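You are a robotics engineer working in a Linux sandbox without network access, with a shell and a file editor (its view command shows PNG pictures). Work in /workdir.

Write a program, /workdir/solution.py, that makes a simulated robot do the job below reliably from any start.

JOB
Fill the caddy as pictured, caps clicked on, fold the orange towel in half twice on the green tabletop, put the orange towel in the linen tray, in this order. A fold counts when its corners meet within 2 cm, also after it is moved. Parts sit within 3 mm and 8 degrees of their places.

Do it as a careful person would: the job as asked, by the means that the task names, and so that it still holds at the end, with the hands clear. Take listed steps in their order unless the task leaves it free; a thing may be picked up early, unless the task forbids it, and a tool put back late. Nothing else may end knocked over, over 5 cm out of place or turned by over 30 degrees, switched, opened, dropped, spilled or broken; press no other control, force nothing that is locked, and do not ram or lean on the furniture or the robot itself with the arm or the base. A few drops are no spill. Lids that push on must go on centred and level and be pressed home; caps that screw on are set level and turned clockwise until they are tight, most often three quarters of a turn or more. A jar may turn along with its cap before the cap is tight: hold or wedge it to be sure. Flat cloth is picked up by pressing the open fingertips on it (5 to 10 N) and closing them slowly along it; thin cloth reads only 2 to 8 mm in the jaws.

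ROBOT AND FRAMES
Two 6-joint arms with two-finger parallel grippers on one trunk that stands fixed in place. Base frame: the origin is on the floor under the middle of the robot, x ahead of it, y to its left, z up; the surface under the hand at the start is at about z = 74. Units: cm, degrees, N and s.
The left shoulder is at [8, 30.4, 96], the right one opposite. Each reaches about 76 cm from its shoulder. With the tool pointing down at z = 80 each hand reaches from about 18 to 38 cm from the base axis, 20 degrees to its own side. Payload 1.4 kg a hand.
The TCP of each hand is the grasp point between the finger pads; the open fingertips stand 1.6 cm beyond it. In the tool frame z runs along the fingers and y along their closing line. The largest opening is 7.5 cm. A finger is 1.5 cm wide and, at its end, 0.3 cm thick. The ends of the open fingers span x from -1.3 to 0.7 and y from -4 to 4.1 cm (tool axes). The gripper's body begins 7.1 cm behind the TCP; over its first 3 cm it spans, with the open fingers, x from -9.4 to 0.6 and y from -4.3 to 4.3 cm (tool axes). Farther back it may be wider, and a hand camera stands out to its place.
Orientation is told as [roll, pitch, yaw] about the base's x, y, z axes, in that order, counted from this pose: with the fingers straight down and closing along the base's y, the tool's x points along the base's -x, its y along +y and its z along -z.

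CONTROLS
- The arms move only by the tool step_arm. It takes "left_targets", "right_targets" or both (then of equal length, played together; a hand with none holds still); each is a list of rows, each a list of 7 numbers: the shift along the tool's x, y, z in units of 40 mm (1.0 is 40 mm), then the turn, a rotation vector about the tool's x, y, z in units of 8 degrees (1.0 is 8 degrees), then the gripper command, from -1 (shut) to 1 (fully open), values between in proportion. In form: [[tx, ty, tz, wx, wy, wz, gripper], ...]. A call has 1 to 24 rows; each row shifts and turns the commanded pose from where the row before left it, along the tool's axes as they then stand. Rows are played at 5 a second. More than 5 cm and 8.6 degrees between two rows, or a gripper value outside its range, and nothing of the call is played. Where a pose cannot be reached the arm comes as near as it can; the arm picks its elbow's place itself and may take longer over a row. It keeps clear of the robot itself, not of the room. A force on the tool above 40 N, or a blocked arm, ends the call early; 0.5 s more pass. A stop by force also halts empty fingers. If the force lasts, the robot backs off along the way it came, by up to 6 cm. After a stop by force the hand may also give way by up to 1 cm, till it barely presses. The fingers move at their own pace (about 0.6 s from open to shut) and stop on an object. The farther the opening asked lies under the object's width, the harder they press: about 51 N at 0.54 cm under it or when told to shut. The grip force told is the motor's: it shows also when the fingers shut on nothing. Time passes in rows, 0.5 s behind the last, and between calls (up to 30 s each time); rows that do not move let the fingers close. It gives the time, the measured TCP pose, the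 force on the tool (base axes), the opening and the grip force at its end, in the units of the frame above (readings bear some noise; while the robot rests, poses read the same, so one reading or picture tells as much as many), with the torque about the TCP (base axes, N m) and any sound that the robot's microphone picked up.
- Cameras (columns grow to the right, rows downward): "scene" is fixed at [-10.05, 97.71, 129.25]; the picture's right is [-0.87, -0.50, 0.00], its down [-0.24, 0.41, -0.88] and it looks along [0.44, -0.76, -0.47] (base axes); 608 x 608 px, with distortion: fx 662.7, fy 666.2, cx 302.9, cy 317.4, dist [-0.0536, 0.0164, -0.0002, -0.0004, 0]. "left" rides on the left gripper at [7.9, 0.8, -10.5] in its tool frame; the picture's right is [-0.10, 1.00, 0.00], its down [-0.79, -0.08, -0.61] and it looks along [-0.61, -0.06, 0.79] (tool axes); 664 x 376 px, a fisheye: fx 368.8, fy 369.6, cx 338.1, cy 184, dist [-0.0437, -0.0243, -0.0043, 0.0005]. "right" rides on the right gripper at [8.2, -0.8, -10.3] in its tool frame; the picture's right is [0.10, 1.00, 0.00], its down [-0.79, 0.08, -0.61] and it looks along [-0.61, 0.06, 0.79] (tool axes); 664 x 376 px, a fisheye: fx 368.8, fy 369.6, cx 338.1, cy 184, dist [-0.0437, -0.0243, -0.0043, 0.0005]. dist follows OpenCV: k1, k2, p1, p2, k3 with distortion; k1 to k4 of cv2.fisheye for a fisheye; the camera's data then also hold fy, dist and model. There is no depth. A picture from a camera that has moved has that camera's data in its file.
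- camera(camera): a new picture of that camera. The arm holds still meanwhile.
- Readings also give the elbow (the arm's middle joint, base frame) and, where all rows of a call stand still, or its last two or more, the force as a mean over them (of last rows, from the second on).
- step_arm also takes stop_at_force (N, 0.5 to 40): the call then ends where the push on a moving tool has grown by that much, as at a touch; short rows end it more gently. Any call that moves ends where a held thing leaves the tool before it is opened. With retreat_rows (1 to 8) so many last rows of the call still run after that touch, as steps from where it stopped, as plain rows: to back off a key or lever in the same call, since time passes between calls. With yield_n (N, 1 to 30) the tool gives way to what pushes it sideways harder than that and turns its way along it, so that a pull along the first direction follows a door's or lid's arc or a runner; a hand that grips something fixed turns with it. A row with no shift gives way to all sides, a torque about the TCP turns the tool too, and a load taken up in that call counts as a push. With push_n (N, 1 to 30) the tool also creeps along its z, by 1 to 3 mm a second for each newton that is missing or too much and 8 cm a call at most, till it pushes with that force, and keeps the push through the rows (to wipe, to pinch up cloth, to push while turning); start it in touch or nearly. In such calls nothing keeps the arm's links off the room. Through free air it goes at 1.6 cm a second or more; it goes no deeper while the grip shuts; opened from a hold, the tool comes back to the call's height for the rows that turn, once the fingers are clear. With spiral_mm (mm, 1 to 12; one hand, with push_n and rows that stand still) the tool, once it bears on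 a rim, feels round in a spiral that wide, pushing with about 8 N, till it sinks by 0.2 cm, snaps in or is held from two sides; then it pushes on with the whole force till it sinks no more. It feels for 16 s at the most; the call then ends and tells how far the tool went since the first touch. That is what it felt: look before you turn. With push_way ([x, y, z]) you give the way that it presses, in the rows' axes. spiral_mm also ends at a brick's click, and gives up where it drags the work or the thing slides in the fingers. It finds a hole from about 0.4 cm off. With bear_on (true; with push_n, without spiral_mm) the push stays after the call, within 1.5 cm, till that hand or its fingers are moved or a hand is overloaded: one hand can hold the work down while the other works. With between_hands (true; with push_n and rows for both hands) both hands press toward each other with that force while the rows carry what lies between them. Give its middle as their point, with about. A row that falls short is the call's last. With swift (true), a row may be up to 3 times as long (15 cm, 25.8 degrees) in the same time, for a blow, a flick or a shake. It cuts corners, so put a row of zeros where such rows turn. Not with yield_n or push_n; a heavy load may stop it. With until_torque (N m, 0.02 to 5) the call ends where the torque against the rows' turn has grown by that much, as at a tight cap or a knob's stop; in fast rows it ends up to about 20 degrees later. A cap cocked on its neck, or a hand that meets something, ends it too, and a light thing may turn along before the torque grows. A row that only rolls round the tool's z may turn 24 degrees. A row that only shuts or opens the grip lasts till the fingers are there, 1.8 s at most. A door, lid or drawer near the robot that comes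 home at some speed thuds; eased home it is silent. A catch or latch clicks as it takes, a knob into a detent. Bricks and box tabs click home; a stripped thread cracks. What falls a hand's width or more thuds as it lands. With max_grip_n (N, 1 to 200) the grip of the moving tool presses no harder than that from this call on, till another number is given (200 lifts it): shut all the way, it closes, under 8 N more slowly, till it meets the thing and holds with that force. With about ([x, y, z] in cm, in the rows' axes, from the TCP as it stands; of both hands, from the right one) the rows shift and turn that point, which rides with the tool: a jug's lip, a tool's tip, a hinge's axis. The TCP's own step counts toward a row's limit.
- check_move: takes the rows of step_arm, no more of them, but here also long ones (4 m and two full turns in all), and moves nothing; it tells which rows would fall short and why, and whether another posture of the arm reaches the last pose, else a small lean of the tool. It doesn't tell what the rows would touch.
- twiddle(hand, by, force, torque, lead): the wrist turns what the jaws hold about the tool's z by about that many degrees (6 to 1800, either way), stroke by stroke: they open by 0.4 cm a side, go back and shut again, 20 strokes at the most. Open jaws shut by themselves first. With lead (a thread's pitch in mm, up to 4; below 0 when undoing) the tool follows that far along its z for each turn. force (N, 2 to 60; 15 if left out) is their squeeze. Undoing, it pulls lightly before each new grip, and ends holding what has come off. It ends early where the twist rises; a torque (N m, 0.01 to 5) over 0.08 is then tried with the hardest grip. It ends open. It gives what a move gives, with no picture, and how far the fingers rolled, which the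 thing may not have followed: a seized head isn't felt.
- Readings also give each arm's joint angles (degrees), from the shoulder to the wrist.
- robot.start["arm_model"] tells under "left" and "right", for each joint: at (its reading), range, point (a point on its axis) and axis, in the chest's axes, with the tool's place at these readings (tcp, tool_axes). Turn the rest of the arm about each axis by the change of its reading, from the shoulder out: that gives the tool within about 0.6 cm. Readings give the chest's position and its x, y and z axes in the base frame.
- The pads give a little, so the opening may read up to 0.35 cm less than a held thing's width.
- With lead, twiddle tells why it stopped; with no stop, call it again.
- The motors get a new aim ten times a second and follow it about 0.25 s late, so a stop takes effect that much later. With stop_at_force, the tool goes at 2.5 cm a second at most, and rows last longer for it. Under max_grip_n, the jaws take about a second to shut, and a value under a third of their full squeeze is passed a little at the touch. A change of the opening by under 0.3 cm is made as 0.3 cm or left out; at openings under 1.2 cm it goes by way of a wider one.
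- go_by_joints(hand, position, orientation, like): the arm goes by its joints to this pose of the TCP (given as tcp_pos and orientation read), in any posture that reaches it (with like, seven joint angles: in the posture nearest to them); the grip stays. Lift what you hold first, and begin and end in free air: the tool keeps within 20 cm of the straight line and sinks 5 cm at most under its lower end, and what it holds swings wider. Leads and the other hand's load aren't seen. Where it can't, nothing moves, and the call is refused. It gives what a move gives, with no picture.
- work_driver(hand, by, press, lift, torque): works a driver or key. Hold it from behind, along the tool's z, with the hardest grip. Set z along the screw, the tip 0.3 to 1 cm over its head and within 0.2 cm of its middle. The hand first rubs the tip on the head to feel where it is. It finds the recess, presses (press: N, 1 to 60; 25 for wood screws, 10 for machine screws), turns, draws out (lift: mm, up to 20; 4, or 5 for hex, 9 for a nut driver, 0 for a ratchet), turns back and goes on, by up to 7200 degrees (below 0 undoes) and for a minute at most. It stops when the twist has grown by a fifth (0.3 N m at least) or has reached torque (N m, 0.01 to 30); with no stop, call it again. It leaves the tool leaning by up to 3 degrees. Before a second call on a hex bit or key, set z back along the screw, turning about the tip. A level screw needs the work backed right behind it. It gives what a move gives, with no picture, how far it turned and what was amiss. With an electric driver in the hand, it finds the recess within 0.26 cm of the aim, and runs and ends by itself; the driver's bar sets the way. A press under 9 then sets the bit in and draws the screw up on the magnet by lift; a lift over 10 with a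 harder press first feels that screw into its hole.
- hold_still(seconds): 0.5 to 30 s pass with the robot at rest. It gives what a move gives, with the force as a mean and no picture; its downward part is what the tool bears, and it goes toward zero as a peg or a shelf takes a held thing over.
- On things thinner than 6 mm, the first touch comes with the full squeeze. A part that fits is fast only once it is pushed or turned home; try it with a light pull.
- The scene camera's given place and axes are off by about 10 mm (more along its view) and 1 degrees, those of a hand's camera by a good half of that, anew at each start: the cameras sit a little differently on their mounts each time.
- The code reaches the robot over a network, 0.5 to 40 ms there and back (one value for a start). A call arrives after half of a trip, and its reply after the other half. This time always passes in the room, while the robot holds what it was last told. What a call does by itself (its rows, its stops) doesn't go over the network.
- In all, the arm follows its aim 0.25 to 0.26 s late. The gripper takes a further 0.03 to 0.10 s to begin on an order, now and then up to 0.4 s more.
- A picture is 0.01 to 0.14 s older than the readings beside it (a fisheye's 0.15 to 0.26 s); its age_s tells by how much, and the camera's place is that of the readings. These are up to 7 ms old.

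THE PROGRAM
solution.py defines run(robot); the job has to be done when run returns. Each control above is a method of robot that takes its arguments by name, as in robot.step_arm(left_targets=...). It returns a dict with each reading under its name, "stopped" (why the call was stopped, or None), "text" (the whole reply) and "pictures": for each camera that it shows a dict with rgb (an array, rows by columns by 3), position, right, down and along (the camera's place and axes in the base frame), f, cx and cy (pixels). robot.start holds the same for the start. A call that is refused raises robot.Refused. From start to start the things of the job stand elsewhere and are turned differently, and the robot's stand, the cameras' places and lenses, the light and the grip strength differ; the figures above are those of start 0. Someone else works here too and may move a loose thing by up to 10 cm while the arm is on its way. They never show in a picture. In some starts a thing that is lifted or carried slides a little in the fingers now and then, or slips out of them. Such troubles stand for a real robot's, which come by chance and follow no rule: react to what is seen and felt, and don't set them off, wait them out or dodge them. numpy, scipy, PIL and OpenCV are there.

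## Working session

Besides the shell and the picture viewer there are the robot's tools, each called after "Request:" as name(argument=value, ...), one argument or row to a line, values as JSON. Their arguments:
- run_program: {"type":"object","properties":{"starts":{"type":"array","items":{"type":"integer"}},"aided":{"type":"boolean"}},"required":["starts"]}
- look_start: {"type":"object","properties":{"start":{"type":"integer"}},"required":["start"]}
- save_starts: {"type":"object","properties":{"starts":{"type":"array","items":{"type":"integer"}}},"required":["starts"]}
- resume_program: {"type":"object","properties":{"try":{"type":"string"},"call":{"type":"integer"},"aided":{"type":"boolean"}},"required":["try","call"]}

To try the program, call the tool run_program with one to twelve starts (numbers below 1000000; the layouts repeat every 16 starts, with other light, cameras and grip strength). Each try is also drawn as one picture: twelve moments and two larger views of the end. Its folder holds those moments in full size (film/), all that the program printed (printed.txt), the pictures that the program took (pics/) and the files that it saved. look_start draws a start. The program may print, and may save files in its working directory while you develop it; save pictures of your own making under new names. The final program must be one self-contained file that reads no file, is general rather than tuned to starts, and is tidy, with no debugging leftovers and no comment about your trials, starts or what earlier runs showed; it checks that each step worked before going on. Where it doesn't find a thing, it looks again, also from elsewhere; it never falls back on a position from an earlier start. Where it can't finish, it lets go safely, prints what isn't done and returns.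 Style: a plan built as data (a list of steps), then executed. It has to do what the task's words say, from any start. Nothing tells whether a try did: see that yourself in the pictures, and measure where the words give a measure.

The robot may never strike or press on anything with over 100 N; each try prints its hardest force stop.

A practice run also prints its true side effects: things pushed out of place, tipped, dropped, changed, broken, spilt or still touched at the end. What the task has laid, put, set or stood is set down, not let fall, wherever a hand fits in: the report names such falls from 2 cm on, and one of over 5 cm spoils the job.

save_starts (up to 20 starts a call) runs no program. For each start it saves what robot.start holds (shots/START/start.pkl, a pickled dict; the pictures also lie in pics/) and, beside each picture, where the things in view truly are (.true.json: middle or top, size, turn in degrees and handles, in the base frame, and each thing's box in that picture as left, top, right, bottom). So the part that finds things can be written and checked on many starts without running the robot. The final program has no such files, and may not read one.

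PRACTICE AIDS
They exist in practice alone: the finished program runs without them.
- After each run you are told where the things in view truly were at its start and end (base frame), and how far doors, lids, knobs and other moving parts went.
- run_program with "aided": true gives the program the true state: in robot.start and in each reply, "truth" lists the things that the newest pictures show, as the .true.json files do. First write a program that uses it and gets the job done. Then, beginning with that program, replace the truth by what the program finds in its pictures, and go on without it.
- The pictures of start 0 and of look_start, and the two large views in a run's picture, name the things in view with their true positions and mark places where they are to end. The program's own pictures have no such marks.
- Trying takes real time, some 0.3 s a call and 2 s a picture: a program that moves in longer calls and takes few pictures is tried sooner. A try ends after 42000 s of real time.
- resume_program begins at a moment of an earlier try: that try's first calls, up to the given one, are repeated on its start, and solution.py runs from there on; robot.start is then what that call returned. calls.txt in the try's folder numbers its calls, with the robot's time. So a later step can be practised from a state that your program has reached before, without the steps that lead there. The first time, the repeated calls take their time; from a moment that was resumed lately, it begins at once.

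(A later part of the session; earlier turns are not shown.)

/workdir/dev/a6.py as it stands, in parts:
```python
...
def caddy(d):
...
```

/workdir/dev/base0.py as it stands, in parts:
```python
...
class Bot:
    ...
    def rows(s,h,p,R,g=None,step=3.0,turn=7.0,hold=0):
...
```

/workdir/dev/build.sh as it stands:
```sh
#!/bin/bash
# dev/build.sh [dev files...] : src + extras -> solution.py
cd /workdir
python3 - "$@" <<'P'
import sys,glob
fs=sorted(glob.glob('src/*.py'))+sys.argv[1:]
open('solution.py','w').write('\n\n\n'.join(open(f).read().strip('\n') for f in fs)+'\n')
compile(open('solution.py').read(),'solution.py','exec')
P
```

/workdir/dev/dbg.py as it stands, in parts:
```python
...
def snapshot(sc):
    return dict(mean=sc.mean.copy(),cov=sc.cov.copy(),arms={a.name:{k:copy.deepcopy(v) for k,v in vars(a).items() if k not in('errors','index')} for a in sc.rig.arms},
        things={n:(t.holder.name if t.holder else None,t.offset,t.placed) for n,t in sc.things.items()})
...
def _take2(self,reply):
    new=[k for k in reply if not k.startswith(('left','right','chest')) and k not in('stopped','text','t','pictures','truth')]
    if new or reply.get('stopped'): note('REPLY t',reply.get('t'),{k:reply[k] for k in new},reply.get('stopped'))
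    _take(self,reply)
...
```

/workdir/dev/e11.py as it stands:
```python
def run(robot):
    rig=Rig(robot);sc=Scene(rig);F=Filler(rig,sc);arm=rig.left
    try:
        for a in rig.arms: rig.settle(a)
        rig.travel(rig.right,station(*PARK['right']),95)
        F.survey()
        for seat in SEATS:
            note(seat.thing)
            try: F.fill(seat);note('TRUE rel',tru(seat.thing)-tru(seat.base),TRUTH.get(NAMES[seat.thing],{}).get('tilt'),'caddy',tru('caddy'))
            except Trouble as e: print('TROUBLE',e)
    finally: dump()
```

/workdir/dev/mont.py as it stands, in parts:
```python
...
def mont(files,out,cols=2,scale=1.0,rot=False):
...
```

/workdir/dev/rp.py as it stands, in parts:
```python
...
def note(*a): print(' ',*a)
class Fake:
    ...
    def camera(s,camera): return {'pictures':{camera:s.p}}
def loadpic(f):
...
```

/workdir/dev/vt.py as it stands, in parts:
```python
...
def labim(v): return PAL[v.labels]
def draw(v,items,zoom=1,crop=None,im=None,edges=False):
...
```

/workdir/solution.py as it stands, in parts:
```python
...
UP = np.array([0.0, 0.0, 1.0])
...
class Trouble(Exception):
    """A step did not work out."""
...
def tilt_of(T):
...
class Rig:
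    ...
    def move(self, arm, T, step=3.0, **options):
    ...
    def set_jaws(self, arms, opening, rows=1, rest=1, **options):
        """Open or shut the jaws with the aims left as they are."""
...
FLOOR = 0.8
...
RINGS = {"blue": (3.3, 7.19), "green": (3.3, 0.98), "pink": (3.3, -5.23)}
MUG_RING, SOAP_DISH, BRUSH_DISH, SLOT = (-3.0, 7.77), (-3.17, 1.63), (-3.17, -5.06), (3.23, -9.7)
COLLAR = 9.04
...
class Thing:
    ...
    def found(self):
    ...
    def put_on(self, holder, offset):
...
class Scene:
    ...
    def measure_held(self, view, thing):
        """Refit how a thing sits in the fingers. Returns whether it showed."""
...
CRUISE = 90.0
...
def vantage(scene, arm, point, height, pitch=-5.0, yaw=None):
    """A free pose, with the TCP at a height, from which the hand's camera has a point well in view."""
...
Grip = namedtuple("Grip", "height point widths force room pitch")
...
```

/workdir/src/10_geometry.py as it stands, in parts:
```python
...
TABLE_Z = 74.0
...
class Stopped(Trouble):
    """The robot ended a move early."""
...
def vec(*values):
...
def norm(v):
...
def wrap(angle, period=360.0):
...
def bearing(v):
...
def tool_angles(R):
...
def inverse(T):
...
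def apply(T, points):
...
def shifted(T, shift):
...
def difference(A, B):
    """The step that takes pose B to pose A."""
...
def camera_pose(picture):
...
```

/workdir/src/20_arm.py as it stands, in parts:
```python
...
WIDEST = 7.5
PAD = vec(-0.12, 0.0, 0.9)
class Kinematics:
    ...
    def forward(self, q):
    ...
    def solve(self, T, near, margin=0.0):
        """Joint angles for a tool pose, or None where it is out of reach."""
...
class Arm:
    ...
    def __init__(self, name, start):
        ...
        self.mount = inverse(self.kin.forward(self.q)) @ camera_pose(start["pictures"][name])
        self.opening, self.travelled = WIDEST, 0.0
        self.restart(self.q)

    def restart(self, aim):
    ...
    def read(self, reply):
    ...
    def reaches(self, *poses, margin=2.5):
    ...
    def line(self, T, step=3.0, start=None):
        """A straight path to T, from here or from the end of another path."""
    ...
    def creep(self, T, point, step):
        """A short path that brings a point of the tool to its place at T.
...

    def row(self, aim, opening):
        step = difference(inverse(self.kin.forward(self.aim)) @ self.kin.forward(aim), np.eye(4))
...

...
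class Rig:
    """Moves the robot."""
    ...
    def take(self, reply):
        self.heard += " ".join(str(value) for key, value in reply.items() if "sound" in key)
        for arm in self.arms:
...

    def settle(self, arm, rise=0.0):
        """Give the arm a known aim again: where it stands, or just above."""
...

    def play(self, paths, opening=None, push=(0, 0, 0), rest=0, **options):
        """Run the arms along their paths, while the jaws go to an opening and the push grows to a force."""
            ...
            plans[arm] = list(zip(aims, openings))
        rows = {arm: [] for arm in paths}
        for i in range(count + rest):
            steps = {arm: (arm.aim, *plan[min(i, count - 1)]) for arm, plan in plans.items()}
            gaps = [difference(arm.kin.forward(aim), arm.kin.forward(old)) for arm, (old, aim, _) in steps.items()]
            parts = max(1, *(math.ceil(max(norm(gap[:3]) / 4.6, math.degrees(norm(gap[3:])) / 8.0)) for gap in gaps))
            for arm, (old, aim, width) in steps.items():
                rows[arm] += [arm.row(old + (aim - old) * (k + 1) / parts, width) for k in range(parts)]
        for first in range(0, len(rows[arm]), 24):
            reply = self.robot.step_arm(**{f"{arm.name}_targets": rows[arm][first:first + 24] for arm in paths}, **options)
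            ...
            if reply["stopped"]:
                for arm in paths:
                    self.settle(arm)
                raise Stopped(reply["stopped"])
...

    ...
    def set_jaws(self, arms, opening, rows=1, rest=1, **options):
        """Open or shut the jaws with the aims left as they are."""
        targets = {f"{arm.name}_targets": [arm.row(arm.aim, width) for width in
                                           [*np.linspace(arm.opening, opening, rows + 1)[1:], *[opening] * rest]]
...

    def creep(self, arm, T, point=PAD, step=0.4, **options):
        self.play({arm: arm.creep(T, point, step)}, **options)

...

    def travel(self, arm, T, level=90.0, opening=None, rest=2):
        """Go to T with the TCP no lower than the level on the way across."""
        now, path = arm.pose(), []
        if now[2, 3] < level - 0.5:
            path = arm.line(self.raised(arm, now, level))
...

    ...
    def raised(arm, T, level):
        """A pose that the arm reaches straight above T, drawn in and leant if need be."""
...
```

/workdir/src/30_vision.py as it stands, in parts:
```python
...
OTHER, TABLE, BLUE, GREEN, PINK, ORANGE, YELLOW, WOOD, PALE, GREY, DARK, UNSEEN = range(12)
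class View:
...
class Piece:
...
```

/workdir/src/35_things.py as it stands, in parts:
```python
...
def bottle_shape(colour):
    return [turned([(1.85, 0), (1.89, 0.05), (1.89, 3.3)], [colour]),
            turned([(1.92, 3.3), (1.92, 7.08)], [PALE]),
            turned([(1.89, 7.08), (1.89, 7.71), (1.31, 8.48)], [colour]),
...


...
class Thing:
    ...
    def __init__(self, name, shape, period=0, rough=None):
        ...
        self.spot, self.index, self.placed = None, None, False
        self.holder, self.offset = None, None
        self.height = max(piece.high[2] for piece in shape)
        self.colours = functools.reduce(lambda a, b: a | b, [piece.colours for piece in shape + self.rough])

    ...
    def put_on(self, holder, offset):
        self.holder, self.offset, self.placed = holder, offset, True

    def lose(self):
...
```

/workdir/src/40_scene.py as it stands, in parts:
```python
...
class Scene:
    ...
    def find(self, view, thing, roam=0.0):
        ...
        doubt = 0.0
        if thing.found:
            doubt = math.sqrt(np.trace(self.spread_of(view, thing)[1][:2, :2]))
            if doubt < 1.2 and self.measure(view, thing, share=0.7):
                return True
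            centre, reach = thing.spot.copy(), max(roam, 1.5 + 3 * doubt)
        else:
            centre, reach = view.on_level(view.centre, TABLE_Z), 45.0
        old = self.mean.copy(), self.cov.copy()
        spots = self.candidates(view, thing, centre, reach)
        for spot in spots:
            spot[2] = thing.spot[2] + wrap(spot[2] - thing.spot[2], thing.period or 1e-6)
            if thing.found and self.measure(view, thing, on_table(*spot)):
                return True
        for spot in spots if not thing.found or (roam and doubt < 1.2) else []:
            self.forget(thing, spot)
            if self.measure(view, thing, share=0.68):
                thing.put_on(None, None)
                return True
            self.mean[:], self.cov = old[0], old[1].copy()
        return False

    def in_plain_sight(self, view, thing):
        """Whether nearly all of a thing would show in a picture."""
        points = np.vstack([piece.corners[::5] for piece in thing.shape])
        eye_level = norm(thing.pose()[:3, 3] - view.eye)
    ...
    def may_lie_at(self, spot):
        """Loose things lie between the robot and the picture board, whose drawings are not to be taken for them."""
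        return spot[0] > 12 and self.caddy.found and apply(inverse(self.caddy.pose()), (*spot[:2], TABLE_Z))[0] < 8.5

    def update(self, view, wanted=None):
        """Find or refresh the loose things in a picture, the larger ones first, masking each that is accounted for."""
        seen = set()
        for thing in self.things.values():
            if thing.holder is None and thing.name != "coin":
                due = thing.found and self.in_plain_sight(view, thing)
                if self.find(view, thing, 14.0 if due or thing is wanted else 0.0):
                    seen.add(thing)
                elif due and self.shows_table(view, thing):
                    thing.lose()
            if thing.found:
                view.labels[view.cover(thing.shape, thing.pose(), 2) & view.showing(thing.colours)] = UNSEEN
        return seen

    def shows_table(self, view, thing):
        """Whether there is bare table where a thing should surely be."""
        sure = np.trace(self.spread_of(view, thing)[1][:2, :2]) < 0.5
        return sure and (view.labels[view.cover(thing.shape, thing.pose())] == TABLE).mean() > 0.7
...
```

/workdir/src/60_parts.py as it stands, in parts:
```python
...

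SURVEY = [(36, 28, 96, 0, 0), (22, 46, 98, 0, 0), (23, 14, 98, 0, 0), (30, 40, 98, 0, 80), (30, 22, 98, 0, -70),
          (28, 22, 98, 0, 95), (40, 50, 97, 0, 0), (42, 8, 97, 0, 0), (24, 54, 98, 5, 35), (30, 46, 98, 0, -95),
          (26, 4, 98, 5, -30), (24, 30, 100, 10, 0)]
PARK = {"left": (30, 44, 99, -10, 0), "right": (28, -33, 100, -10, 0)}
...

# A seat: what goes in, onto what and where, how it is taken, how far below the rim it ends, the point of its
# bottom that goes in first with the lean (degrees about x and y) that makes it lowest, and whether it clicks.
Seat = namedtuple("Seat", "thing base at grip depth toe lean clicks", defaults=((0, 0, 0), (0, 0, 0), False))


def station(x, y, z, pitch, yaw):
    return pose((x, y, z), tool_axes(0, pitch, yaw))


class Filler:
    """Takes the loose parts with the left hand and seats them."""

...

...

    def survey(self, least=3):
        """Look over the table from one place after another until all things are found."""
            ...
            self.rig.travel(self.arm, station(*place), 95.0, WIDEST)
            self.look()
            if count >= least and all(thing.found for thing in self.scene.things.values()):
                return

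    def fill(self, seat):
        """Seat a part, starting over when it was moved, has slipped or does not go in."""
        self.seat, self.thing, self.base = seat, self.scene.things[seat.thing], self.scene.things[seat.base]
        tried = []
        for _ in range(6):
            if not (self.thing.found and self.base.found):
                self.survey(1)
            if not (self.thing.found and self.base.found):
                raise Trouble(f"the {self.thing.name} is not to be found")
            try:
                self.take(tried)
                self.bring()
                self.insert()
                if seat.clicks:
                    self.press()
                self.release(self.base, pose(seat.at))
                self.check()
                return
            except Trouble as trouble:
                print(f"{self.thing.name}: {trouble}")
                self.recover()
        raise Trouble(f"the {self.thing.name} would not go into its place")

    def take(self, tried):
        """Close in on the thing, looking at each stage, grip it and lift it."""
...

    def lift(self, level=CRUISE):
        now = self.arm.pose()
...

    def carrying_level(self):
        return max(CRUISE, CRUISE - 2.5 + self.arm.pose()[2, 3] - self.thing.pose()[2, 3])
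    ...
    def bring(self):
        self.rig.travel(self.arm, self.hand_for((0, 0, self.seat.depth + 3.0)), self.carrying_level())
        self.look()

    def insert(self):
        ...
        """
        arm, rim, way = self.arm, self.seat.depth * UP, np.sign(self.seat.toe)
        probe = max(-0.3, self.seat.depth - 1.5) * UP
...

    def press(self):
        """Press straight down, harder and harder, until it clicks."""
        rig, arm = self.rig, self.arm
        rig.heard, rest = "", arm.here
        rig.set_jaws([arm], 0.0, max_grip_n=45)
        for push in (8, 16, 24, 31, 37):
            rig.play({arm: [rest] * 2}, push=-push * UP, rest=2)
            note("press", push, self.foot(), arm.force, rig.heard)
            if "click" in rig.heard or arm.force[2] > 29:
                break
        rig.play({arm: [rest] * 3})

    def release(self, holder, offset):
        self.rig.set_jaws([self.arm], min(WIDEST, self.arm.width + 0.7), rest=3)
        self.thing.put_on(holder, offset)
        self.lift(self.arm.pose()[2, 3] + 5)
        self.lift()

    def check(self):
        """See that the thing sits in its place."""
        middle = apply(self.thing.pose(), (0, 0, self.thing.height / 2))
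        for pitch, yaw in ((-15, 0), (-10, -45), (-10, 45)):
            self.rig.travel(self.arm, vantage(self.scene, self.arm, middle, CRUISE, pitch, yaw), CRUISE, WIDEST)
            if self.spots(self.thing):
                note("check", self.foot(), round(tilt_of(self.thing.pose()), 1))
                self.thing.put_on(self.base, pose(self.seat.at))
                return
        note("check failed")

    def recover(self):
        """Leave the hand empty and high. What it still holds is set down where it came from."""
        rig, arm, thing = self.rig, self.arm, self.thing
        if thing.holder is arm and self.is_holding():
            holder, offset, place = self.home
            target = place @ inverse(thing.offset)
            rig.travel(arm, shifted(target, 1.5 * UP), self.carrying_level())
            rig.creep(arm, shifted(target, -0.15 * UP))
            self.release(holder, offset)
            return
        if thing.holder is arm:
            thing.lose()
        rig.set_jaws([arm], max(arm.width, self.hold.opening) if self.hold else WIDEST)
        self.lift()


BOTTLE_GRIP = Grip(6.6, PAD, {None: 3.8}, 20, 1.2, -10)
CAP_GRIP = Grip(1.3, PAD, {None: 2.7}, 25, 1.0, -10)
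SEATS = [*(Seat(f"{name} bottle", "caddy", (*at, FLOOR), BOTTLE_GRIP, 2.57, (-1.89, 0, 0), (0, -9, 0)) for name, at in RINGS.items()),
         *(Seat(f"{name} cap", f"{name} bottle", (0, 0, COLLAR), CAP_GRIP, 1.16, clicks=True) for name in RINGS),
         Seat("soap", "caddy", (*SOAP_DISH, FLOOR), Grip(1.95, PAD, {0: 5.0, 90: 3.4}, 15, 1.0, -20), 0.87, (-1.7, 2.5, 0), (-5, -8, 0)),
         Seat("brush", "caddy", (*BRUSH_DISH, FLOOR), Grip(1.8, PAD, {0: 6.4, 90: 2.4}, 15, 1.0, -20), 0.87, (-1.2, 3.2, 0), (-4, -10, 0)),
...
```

```bash
cd /workdir && cat >> dev/rp.py <<'E'
def fresh(layout):
    start=pickle.load(open('/workdir/shots/%d/start.pkl'%layout,'rb'));rb=Fake(start);rig=Rig(rb);return rb,rig,Scene(rig)
def feed(rb,rig,f,width=7.5):
    arm=rig.left if 'left' in f else rig.right
    p=loadpic(f);T=camera_pose(p)@inverse(arm.mount)
    turn=-bearing(T[:3,3]-arm.kin.points[0]);q=arm.kin.solve(T,vec(turn,20,85,65,90,wrap(turn+bearing(-T[:3,0]))),-5)
    arm.travelled=norm(q-arm.q);arm.way=np.sign(q-arm.q).astype(int);arm.q=q;arm.width=width;rb.p=p;return arm
def pics(run,cam='left'): return sorted(glob.glob('/workdir/runs/%s/pics/*_%s.png'%(run,cam)))[1:]
def restore(rb,rig,sc,snap,f):
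    sc.mean[:]=snap['mean'];sc.cov=snap['cov'].copy()
    for a in rig.arms: vars(a).update(copy.deepcopy(snap['arms'][a.name]))
    for n,(h,o,pl) in snap['things'].items():
        t=sc.things[n];t.holder=None if h is None else sc.things.get(h) or getattr(rig,h);t.offset=o;t.placed=pl
    rb.p=dict(snap['pic'],rgb=cv2.imread(f)[...,::-1]);return getattr(rig,snap['arm'])
E
cat > dev/c1.py <<'E'
exec(open('/workdir/dev/rp.py').read())
rb,rig,sc=fresh(0);ims=[]
for i,f in enumerate(pics('014_start32')):
    arm=feed(rb,rig,f);v=sc.look(arm);lab=labim(v)[::-1,::-1].copy()
    if i in(3,5,8):
        t=sc.things['blue bottle'];print(i,sc.candidates(v,t,v.on_level(v.centre,74),45))
        fit=fit_outline(v,t.shape,on_table(19.2,56.8),stiffness(2,2),reach=20);print(fit.pose[:3,3],fit.matched,fit.share)
        ims+=[draw(v,[(t.shape,fit.pose)]),lab]
    seen=sc.update(v);print(i,[t.name for t in seen])
mont(ims,'v/a.png',2,1)
E
python3 dev/c1.py
```

```text
0 ['green cap', 'soap', 'caddy']
1 ['coin holder', 'pink bottle', 'soap', 'green bottle', 'caddy', 'pink cap', 'green cap', 'blue cap']
2 ['coin holder', 'pink bottle', 'soap', 'green bottle', 'brush', 'caddy', 'pink cap', 'green cap', 'blue cap']
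3 [array([17.87, 57.53,  0.  ])]
[17.95 57.33 74.14] 66 0.6111111111111112
3 ['soap', 'mug', 'caddy']
4 ['blue cap', 'green cap', 'coin holder', 'green bottle']
5 []
[17.79 57.39 73.81] 81 0.7864077669902912
5 ['coin holder', 'soap', 'caddy', 'pink cap', 'green cap', 'mug']
6 ['green cap', 'green bottle', 'caddy']
7 ['green cap', 'caddy']
8 [array([18.41, 56.73,  0.  ])]
[18.27 56.78 74.26] 38 0.40860215053763443
8 ['green cap', 'soap', 'green bottle', 'caddy']
```

View /workdir/v/a.png

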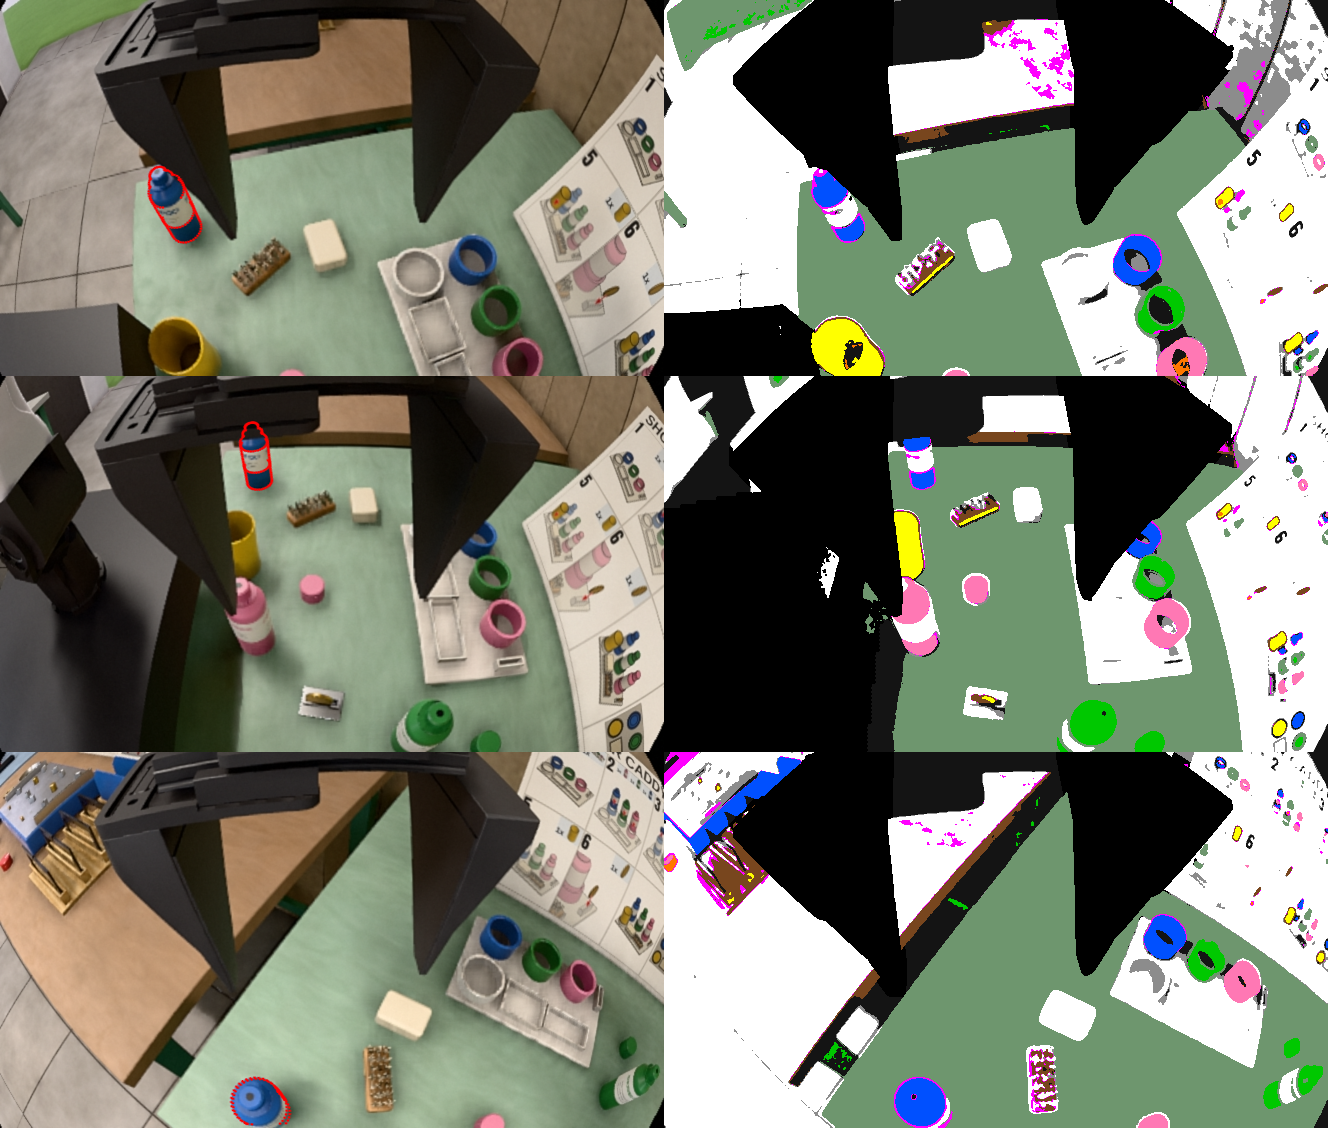

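```bash
cd /workdir && python3 - <<'P'
import re
def sub(f,a,b,n=1):
    s=open(f).read();assert s.count(a)>=1,(f,a);open(f,'w').write(s.replace(a,b) if n==0 else s.replace(a,b,n))
f='src/20_arm.py'
sub(f,'''        self.opening, self.travelled = WIDEST, 0.0
''','''        self.opening, self.travelled, self.adrift = WIDEST, 0.0, True
''')
sub(f,'''self.heard += " ".join(str(value) for key, value in reply.items() if "sound" in key)''','''self.heard += str(reply.get("heard") or "")''')
s=open(f).read()
a=s.index('    def settle(');b=s.index('    def play(')
s=s[:a]+'''    def settle(self, arm):
        """In free air, give an arm whose aim is unknown a known one again, about where it stands."""
        for shift in ((0, 0, 0), (0, 0, 2), (-3, 0, 0), (2, 0, -1)):
            T = shifted(arm.kin.forward(arm.q), shift)
            aim = arm.kin.solve(T, arm.q, 0.3)
            if aim is None or not arm.adrift:
                continue
            try:
                reply = self.robot.go_by_joints(hand=arm.name, position=T[:3, 3].tolist(),
                                                orientation=tool_angles(T[:3, :3]).tolist(),
                                                like=np.insert(aim, 2, 0.0).tolist())
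            except self.robot.Refused as refusal:
                note("refused", refusal)
                continue
            self.take(reply)
            arm.adrift = bool(reply["stopped"])
            arm.restart(arm.q if arm.adrift else aim)

    def send(self, rows, **options):
        """Play each arm's rows. After an early stop the arms are aimed at where they stand."""
        count = len(next(iter(rows.values())))
        for first in range(0, count, 24):
            reply = self.robot.step_arm(**{f"{arm.name}_targets": rows[arm][first:first + 24] for arm in rows}, **options)
            self.take(reply)
            if reply["stopped"]:
                for arm in rows:
                    arm.restart(arm.q)
                    arm.adrift = True
                raise Stopped(reply["stopped"])

'''+s[b:]
a=s.index('        rows = {arm: [] for arm in paths}');b=s.index('        for arm in paths:\n            if not arm.push.any()')
s=s[:a]+'''        rows = {arm: [] for arm in paths}
        for i in range(count + rest):
            steps = {arm: (arm.aim, *plan[min(i, count - 1)]) for arm, plan in plans.items()}
            parts = max(arm.rows_needed(old, aim) for arm, (old, aim, _) in steps.items())
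            for arm, (old, aim, width) in steps.items():
                rows[arm] += [arm.row(old + (aim - old) * (k + 1) / parts, width) for k in range(parts)]
        self.send(rows, **options)
'''+s[b:]
s=s.replace('''    def row(self, aim, opening):''','''    def rows_needed(self, old, new):
        for parts in itertools.count(1):
            poses = [self.kin.forward(q) for q in np.linspace(old, new, parts + 1)]
            gaps = [difference(b, a) for a, b in zip(poses, poses[1:])]
            if all(norm(gap[:3]) < 4.6 and math.degrees(norm(gap[3:])) < 8.0 for gap in gaps):
                return parts

    def row(self, aim, opening):''')
a=s.index('        targets = {f"{arm.name}_targets": [arm.row(arm.aim');b=s.index('    def creep(self, arm, T, point=PAD')
s=s[:a]+'''        widths = {arm: [*np.linspace(arm.opening, opening, rows + 1)[1:], *[opening] * rest] for arm in arms}
        self.send({arm: [arm.row(arm.aim, width) for width in widths[arm]] for arm in arms}, **options)

'''+s[b:]
s=s.replace('''        now, path = arm.pose(), []
        if now[2, 3] < level - 0.5:''','''        if arm.adrift:
            self.rise(arm, level)
        now, path = arm.pose(), []
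        if now[2, 3] < level - 0.5:''')
s=s.replace('''    def travel(self, arm, T''','''    def rise(self, arm, level):
        """Lift the hand to a level, straight up at first."""
        now = arm.pose()
        if now[2, 3] < level - 0.5:
            path = arm.line(self.raised(arm, now, min(level, now[2, 3] + 5)), 2.0)
            self.play({arm: path + arm.line(self.raised(arm, now, level), 3.0, path[-1])})
        self.settle(arm)

    def travel(self, arm, T''')
open(f,'w').write(s)

f='src/35_things.py'
sub(f,"turned([(1.92, 3.3), (1.92, 7.08)], [PALE])","turned([(1.92, 3.3), (1.92, 7.08)], WHITE)")
sub(f,"        self.holder, self.offset = None, None\n        self.height","        self.holder, self.offset, self.hints = None, None, []\n        self.height")

f='src/40_scene.py'
sub(f,'''            self.mean[:], self.cov = old[0], old[1].copy()
        return False
''','''            self.mean[:], self.cov = old[0], old[1].copy()
        thing.hints += [] if thing.found else spots[:2]
        return False
''')
sub(f,'''            if thing.found:
                view.labels[view.cover(thing.shape, thing.pose(), 2) & view.showing(thing.colours)] = UNSEEN
        return seen
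''','''            if thing.found:
                self.mask(view, thing)
        return seen

    def mask(self, view, thing):
        """Blank a thing out of a picture, but for what stands before it."""
        T, own = thing.pose(), np.zeros(view.labels.shape, bool)
        for colours in {piece.colours for piece in thing.shape}:
            own |= view.cover([piece for piece in thing.shape if piece.colours == colours], T, 2) & view.showing(colours or thing.colours)
        for shape, place in self.around(view, thing):
            if norm(place[:3, 3] - view.eye) < norm(T[:3, 3] - view.eye) + 6 * (thing is self.caddy) and shape is not CADDY:
                own &= ~view.cover(shape, place, 3)
        view.labels[own] = UNSEEN

    def glance(self):
        """Take hints of where missing things may be from the room's camera."""
        view = View(self.rig.robot.camera(camera="scene")["pictures"]["scene"])
        for thing in self.things.values():
            if thing.found:
                self.mask(view, thing)
        for thing in self.things.values():
            if not thing.found and thing.holder is None:
                thing.hints += self.candidates(view, thing, vec(40, 25), 45.0)[:2]
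''')
P
cat > dev/c1.py <<'E'
exec(open('/workdir/dev/rp.py').read())
for run,lay,n in(('014_start32',0,9),('014_start25',9,8)):
  rb,rig,sc=fresh(lay);ims=[]
  for i,f in enumerate(pics(run)[:n]):
    arm=feed(rb,rig,f);v=sc.look(arm);t0=time.time()
    seen=sc.update(v);print(i,'%.1f'%(time.time()-t0),sorted(t.name for t in seen),{t.name:np.round(t.hints).tolist() for t in sc.things.values() if not t.found and t.hints})
  for t in sc.things.values():
    if t.holder is None and t.name!='caddy':
      t.lose();t.hints=[];rb.p=loadpic('/workdir/runs/%s/pics/000_scene.png'%run);t0=time.time();sc.glance();print(t.name,t.spot.round(),np.round(t.hints).tolist(),'%.1f'%(time.time()-t0));t.placed=True
E
python3 dev/c1.py
```

```text
0 2.2 ['caddy', 'green cap', 'soap'] {'green bottle': [[35.0, 20.0, 0.0]], 'brush': [[36.0, 69.0, -90.0]], 'coin holder': [[47.0, 67.0, -40.0], [37.0, 69.0, -10.0]]}
1 1.0 ['blue cap', 'caddy', 'coin holder', 'green bottle', 'green cap', 'pink bottle', 'pink cap', 'soap'] {'blue bottle': [[19.0, 57.0, 0.0]], 'mug': [[18.0, 41.0, 0.0]], 'brush': [[36.0, 69.0, -90.0], [26.0, 49.0, -60.0], [24.0, 48.0, -60.0]]}
2 0.8 ['blue cap', 'brush', 'caddy', 'coin holder', 'green bottle', 'green cap', 'pink bottle', 'pink cap', 'soap'] {'blue bottle': [[19.0, 57.0, 0.0]], 'mug': [[18.0, 41.0, 0.0], [18.0, 42.0, 0.0]]}
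3 0.4 ['caddy', 'mug', 'soap'] {'blue bottle': [[19.0, 57.0, 0.0], [18.0, 57.0, 0.0]]}
4 0.3 ['blue cap', 'coin holder', 'green bottle', 'green cap'] {'blue bottle': [[19.0, 57.0, 0.0], [18.0, 57.0, 0.0]]}
5 0.5 ['caddy', 'coin holder', 'green cap', 'mug', 'pink cap', 'soap'] {'blue bottle': [[19.0, 57.0, 0.0], [18.0, 57.0, 0.0]]}
6 0.2 ['caddy', 'green bottle', 'green cap'] {'blue bottle': [[19.0, 57.0, 0.0], [18.0, 57.0, 0.0]]}
7 0.2 ['caddy', 'green cap'] {'blue bottle': [[19.0, 57.0, 0.0], [18.0, 57.0, 0.0]]}
8 0.5 ['caddy', 'green bottle', 'green cap', 'soap'] {'blue bottle': [[19.0, 57.0, 0.0], [18.0, 57.0, 0.0], [18.0, 56.0, 0.0]]}
blue bottle [0. 0. 0.] [[18.0, 56.0, 0.0]] 0.2
green bottle [35. 19.  5.] [[36.0, 18.0, 0.0]] 0.1
pink bottle [20. 31.  2.] [[20.0, 30.0, 0.0]] 0.1
mug [18. 40. -3.] [[17.0, 40.0, 0.0], [18.0, 38.0, 0.0]] 0.1
blue cap [28. 11. -3.] [[17.0, 56.0, 0.0], [28.0, 41.0, 0.0]] 0.1
green cap [43. 18. -2.] [[43.0, 16.0, 0.0], [19.0, 69.0, 0.0]] 0.1
pink cap [26. 36. -6.] [[26.0, 35.0, 0.0], [32.0, 5.0, 0.0]] 0.1
soap [33. 50.  1.] [[32.0, 49.0, 0.0], [21.0, 51.0, 110.0]] 1.6
brush [ 26.  49. -59.] [[28.0, 50.0, 110.0], [42.0, -6.0, 40.0]] 0.5
coin holder [ 27.  24. -10.] [[27.0, 23.0, 110.0], [16.0, 37.0, 160.0]] 0.5
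0 2.6 ['blue bottle', 'brush', 'caddy', 'coin holder', 'green cap', 'pink bottle', 'pink cap'] {'green bottle': [[50.0, 29.0, 0.0]], 'soap': [[61.0, 68.0, 10.0]]}
1 1.9 ['blue bottle', 'blue cap', 'caddy', 'coin holder', 'green cap', 'mug', 'pink bottle', 'pink cap', 'soap'] {'green bottle': [[50.0, 29.0, 0.0]]}
2 0.4 ['blue bottle', 'blue cap', 'brush', 'coin holder', 'mug', 'pink bottle', 'pink cap', 'soap'] {'green bottle': [[50.0, 29.0, 0.0]]}
3 0.3 ['blue bottle', 'blue cap', 'caddy', 'green cap', 'pink cap'] {'green bottle': [[50.0, 29.0, 0.0], [50.0, 29.0, 0.0]]}
4 0.4 ['caddy', 'coin holder', 'pink bottle'] {'green bottle': [[50.0, 29.0, 0.0], [50.0, 29.0, 0.0], [50.0, 29.0, 0.0]]}
5 0.4 ['blue cap', 'caddy', 'green cap', 'mug', 'soap'] {'green bottle': [[50.0, 29.0, 0.0], [50.0, 29.0, 0.0], [50.0, 29.0, 0.0], [50.0, 29.0, 0.0]]}
6 0.5 ['blue bottle', 'brush', 'caddy', 'coin holder', 'green bottle', 'green cap', 'mug', 'pink cap', 'soap'] {}
7 0.3 ['brush', 'caddy', 'green bottle', 'green cap'] {}
blue bottle [42. 43.  0.] [[40.0, 46.0, 0.0]] 0.1
green bottle [50. 29.  3.] [[48.0, 33.0, 0.0]] 0.1
pink bottle [ 37.   5. -10.] [] 0.1
mug [ 34.  23. -11.] [[32.0, 27.0, 0.0], [32.0, 24.0, 0.0]] 0.1
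blue cap [36. 46. -2.] [[33.0, 49.0, 0.0], [40.0, 37.0, 0.0]] 0.1
green cap [62. 48.  2.] [[59.0, 51.0, 0.0], [47.0, 33.0, 0.0]] 0.1
pink cap [43. 49. -4.] [[41.0, 51.0, 0.0]] 0.1
soap [35. 34. 48.] [[33.0, 37.0, 40.0], [37.0, 68.0, 90.0]] 1.5
brush [62. 13. 69.] [[31.0, 26.0, 170.0], [31.0, 18.0, 10.0]] 0.2
coin holder [ 43.   9. -29.] [[32.0, 28.0, 0.0], [31.0, 16.0, 20.0]] 0.3
```

```bash
cd /workdir && python3 - <<'P'
def sub(f,a,b,n=1):
    s=open(f).read();assert s.count(a)>=1,(f,a);open(f,'w').write(s.replace(a,b) if n==0 else s.replace(a,b,n))
f='src/40_scene.py'
s=open(f).read()
a=s.index('    def update(');b=s.index('    def mask(')
s=s[:a]+'''    def update(self, view, wanted=None):
        """Find or refresh the loose things in a picture: the large ones, then with those masked the small ones."""
        seen, things = set(), list(self.things.values())
        for group in [things[:5]] + [[thing] for thing in things[5:]]:
            for thing in group:
                if thing.holder is None and thing.name != "coin":
                    due = thing.found and self.in_plain_sight(view, thing)
                    if self.find(view, thing, 14.0 if due or thing is wanted else 0.0):
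                        seen.add(thing)
                    elif due and self.shows_table(view, thing):
                        thing.lose()
            for thing in group:
                if thing.found:
                    self.mask(view, thing)
        return seen

'''+s[b:]
s=s.replace('''        return spot[0] > 12 and self.caddy.found and apply(inverse(self.caddy.pose()), (*spot[:2], TABLE_Z))[0] < 8.5
''','''        x, y, _ = apply(inverse(self.caddy.pose()), (*spot[:2], TABLE_Z))
        return self.caddy.found and spot[0] > 12 and -34 < x < 8.5 and -50 < y < 30
''')
open(f,'w').write(s)
sub('src/35_things.py','''        self.holder, self.offset, self.placed = holder, offset, True
''','''        self.holder, self.offset, self.placed, self.hints = holder, offset, True, []
''')
P
cat > dev/c1.py <<'E'
exec(open('/workdir/dev/rp.py').read())
for run,lay,n in(('014_start32',0,9),('014_start25',9,8)):
  rb,rig,sc=fresh(lay);ims=[]
  for i,f in enumerate(pics(run)[:n]):
    arm=feed(rb,rig,f);v=sc.look(arm);t0=time.time()
    seen=sc.update(v);print(i,'%.1f'%(time.time()-t0),sorted(t.name for t in seen),{t.name:np.round(t.hints).tolist() for t in sc.things.values() if not t.found and t.hints})
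E
python3 dev/c1.py
cat > dev/c2.py <<'E'
exec(open('/workdir/dev/rp.py').read())
rb,rig,sc=fresh(0)
for p in SURVEY: print(p,rig.left.reaches(station(*p)),rig.left.reaches(station(*p),margin=5))
E
python3 dev/c2.py
```

```text
0 2.2 ['caddy', 'green cap', 'soap'] {'green bottle': [[35.0, 20.0, 0.0]]}
1 1.0 ['blue cap', 'caddy', 'coin holder', 'green bottle', 'green cap', 'pink bottle', 'pink cap', 'soap'] {'blue bottle': [[19.0, 57.0, 0.0]], 'mug': [[18.0, 41.0, 0.0]], 'brush': [[26.0, 49.0, -60.0], [24.0, 48.0, -60.0]]}
2 0.8 ['blue cap', 'brush', 'caddy', 'coin holder', 'green bottle', 'green cap', 'pink bottle', 'pink cap', 'soap'] {'blue bottle': [[19.0, 57.0, 0.0]], 'mug': [[18.0, 41.0, 0.0], [18.0, 42.0, 0.0]]}
3 0.4 ['caddy', 'mug', 'soap'] {'blue bottle': [[19.0, 57.0, 0.0], [18.0, 57.0, 0.0]]}
4 0.3 ['blue cap', 'coin holder', 'green bottle', 'green cap'] {'blue bottle': [[19.0, 57.0, 0.0], [18.0, 57.0, 0.0]]}
5 0.5 ['caddy', 'coin holder', 'green cap', 'mug', 'pink cap', 'soap'] {'blue bottle': [[19.0, 57.0, 0.0], [18.0, 57.0, 0.0]]}
6 0.2 ['caddy', 'green bottle', 'green cap'] {'blue bottle': [[19.0, 57.0, 0.0], [18.0, 57.0, 0.0]]}
7 0.2 ['caddy', 'green cap'] {'blue bottle': [[19.0, 57.0, 0.0], [18.0, 57.0, 0.0]]}
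8 0.5 ['caddy', 'green bottle', 'green cap', 'soap'] {'blue bottle': [[19.0, 57.0, 0.0], [18.0, 57.0, 0.0], [18.0, 56.0, 0.0]]}
0 2.6 ['blue bottle', 'brush', 'caddy', 'coin holder', 'green bottle', 'green cap', 'pink bottle', 'pink cap'] {'soap': [[42.0, 48.0, -20.0]]}
1 1.8 ['blue bottle', 'blue cap', 'caddy', 'coin holder', 'green cap', 'mug', 'pink bottle', 'pink cap', 'soap'] {}
2 0.4 ['blue bottle', 'blue cap', 'brush', 'coin holder', 'mug', 'pink bottle', 'pink cap', 'soap'] {}
3 0.3 ['blue bottle', 'blue cap', 'caddy', 'green bottle', 'green cap', 'pink cap'] {}
4 0.4 ['caddy', 'coin holder', 'green bottle', 'pink bottle'] {}
5 0.3 ['blue cap', 'caddy', 'green bottle', 'green cap', 'mug', 'soap'] {}
6 0.4 ['blue bottle', 'brush', 'caddy', 'coin holder', 'green bottle', 'green cap', 'mug', 'pink cap', 'soap'] {}
7 0.3 ['brush', 'caddy', 'green bottle', 'green cap'] {}
(36, 28, 96, 0, 0) True True
(22, 46, 98, 0, 0) True True
(23, 14, 98, 0, 0) True True
(30, 40, 98, 0, 80) True True
(30, 22, 98, 0, -70) True True
(28, 22, 98, 0, 95) True True
(40, 50, 97, 0, 0) False False
(42, 8, 97, 0, 0) False False
(24, 54, 98, 5, 35) True True
(30, 46, 98, 0, -95) False False
(26, 4, 98, 5, -30) True False
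(24, 30, 100, 10, 0) False False
```

```bash
cd /workdir && python3 - <<'P'
f='src/60_parts.py'
s=open(f).read()
def rep(a,b):
    global s
    assert a in s,a
    s=s.replace(a,b,1)
def between(a,b,new):
    global s
    i=s.index(a);j=s.index(b,i);s=s[:i]+new+s[j:]
between('SURVEY = ','PARK = ','''SURVEY = [(36, 28, 96, 0, 0), (22, 46, 98, 0, 0), (23, 14, 98, 0, 0), (30, 40, 98, 0, 80), (30, 22, 98, 0, -70),
          (40, 50, 96, -10, 0), (42, 8, 96, -10, 0), (28, 22, 98, 0, 95), (24, 54, 98, 5, 35), (26, 4, 96, 0, -30)]
''')
between('# A seat:','def station(','''# A seat: what goes in, onto what and where, how it is taken, how far below the rim it ends, the point of its
# bottom that goes in first, the lean (degrees about x and y) that makes that point the lowest, the way it is
# then drawn against the wall, and whether it clicks.
Seat = namedtuple("Seat", "thing base at grip depth toe lean draw clicks", defaults=((0, 0, 0),) * 3 + (False,))


''')
between('    def survey(','    def fill(','''    def survey(self, wanted=None, least=3):
        """Look over the table from one place after another, and closely at each hint, until the things are found."""
        scene, arm = self.scene, self.arm
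        places = [station(*place) for place in SURVEY if arm.reaches(station(*place))]
        for count in range(24):
            missing = [thing for thing in wanted or scene.things.values() if not thing.found]
            if count >= least and not missing:
                return
            if count == max(least, 1):
                scene.glance()
            hinted = [thing.holder or thing for thing in missing if (thing.holder or thing).hints]
            if count >= least and hinted and count % 3 < 2:
                spot = hinted[0].hints.pop(0)
                hinted[0].hints = [other for other in hinted[0].hints if norm((other - spot)[:2]) > 3]
                try:
                    place = vantage(scene, arm, vec(*spot[:2], TABLE_Z + hinted[0].height / 2), CRUISE + 2, -15)
                except Trouble:
                    continue
            elif places:
                place = places.pop(0)
            else:
                continue
            self.rig.travel(arm, place, 93.0, WIDEST)
            self.look()

''')
between('    def fill(','    def take(','''    def fill(self, seat):
        """Seat a part, starting over when it was moved, has slipped or does not go in."""
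        self.seat, self.thing, self.base = seat, self.scene.things[seat.thing], self.scene.things[seat.base]
        if self.base is not self.scene.caddy and self.base.holder is not self.scene.caddy:
            raise Trouble(f"the {self.base.name} is not in its place")
        tried = []
        for _ in range(7):
            self.survey([self.thing, self.base], 0)
            if not (self.thing.found and self.base.found):
                raise Trouble(f"the {self.thing.name} is not to be found")
            try:
                self.take(tried)
                self.bring()
                self.insert()
                clicked = seat.clicks and self.press()
                self.release(self.base, pose(seat.at))
                self.check(clicked)
                return
            except Trouble as trouble:
                print(f"{self.thing.name}: {trouble}")
                self.recover()
        raise Trouble(f"the {self.thing.name} would not go into its place")

''')
between('    def lift(','    def carrying_level(','')
rep('''self.carrying_level())
        self.look()
''','''self.carrying_level())
        note("bring", self.scene.caddy in self.look(self.scene.caddy))
''')
rep("np.sign(self.seat.toe)","vec(*self.seat.draw)")
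rep('''            self.look()
            self.lower(aside - 0.4 * way + rim + 0.35''','''            note("over", self.scene.caddy in self.look())
            self.lower(aside - 0.4 * way + rim + 0.35''')
between('    def press(','    def recover(','''    def press(self):
        """Press straight down, harder and harder. Returns whether it clicked."""
        rig, arm = self.rig, self.arm
        rig.heard, rest = "", arm.here
        rig.set_jaws([arm], 0.0, max_grip_n=45)
        try:
            for push in (8, 14, 20, 25, 30, 34):
                rig.play({arm: [rest] * 2}, push=-push * UP, rest=2)
                note("press", push, self.foot(), arm.force, rig.heard)
                if clicked(rig.heard):
                    break
            rig.play({arm: [rest] * 3})
        except Stopped as stop:
            print(f"{self.thing.name}: {stop}")
        return clicked(rig.heard)

    def release(self, holder, offset):
        self.thing.put_on(holder, offset)
        self.rig.set_jaws([self.arm], min(WIDEST, self.arm.width + 0.7), rest=3)
        self.rig.rise(self.arm, max(CRUISE, self.arm.pose()[2, 3] + 5))

    def check(self, clicked):
        """See that the thing sits in its place."""
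        middle = apply(self.thing.pose(), (0, 0, self.thing.height / 2))
        for pitch, yaw in ((-15, 0), (-10, -45), (-10, 45)):
            self.rig.travel(self.arm, vantage(self.scene, self.arm, middle, CRUISE, pitch, yaw), CRUISE, WIDEST)
            if self.spots(self.thing):
                note("check", self.foot(), round(tilt_of(self.thing.pose()), 1), self.thing.offset[:3, 0], clicked)
                self.thing.put_on(self.base, pose(self.seat.at))
                return
        note("check failed")

''')
between('    def recover(','BOTTLE_GRIP =','''    def recover(self):
        """Leave the hand empty and high. What it still holds is set down where it came from."""
        rig, arm, thing = self.rig, self.arm, self.thing
        if thing.holder is arm and self.is_holding():
            holder, offset, place = self.home
            target = place @ inverse(thing.offset)
            try:
                rig.travel(arm, shifted(target, 4 * UP), self.carrying_level())
                self.scene.measure_held(self.scene.look(arm), thing)
                rig.move(arm, shifted(place @ inverse(thing.offset), -0.15 * UP), 0.5, rest=1)
            except Stopped as stop:
                print(f"{thing.name}: {stop}")
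            self.release(holder, offset)
            return
        if thing.holder is arm:
            thing.lose()
        rig.set_jaws([arm], max(arm.width, self.hold.opening) if self.hold else WIDEST)
        rig.rise(arm, CRUISE)


''')
rep('class Filler:','''def clicked(sounds):
    return "snap" in sounds or "click" in sounds


class Filler:''')
rep('''                clicked = seat.clicks and self.press()
                self.release(self.base, pose(seat.at))
                self.check(clicked)''','''                fast = seat.clicks and self.press()
                self.release(self.base, pose(seat.at))
                self.check(fast)''')
rep('def check(self, clicked)','def check(self, fast)')
rep('self.thing.offset[:3, 0], clicked)','self.thing.offset[:3, 0], fast)')
s=s[:s.index('SEATS = ')]+'''SEATS = [*(Seat(f"{name} bottle", "caddy", (*at, FLOOR), BOTTLE_GRIP, 2.57, (-1.89, 0, 0), (0, -9, 0), (-1, 0, 0))
           for name, at in RINGS.items()),
         *(Seat(f"{name} cap", f"{name} bottle", (0, 0, COLLAR), CAP_GRIP, 1.16, (-0.95, 0, 0), (0, -9, 0), (1, 0, 0), True)
           for name in RINGS),
         Seat("soap", "caddy", (*SOAP_DISH, FLOOR), Grip(1.95, PAD, {0: 5.0, 90: 3.4}, 15, 1.0, -20), 0.87,
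              (-1.7, 2.5, 0), (-5, -8, 0), (-1, 1, 0)),
         Seat("brush", "caddy", (*BRUSH_DISH, FLOOR), Grip(1.8, PAD, {0: 6.4, 90: 2.4}, 15, 1.0, -20), 0.87,
              (-1.2, 3.2, 0), (-4, -10, 0), (-1, 1, 0)),
         Seat("mug", "caddy", (*MUG_RING, FLOOR), Grip(5.6, PAD, {None: 4.85}, 12, 1.2, -20), 1.57,
              (-2.15, 0, 0), (0, -7, 0), (-1, 0, 0)),
         Seat("coin", "caddy", (*SLOT, FLOOR + 1.3), Grip(0.0, PAD + (0, 0, 1.05), {0: 0.2}, 15, 1.0, -15), 1.22)]
'''
open(f,'w').write(s)

f='dev/dbg.py'
s=open(f).read()
rep("not in('errors','index')","not in('errors','index','kin')")
rep("k not in('stopped','text','t','pictures','truth')","k not in('stopped','text','t','pictures','truth','stops so far')")
rep("if new or reply.get('stopped'): note('REPLY t',reply.get('t'),{k:reply[k] for k in new},reply.get('stopped'))","if new: note('REPLY t',reply.get('t'),{k:reply[k] for k in new})")
open(f,'w').write(s)
P
dev/build.sh dev/dbg.py dev/e11.py && python3 -m pyflakes solution.py 2>/dev/null | head
```

```text
(no output)
```

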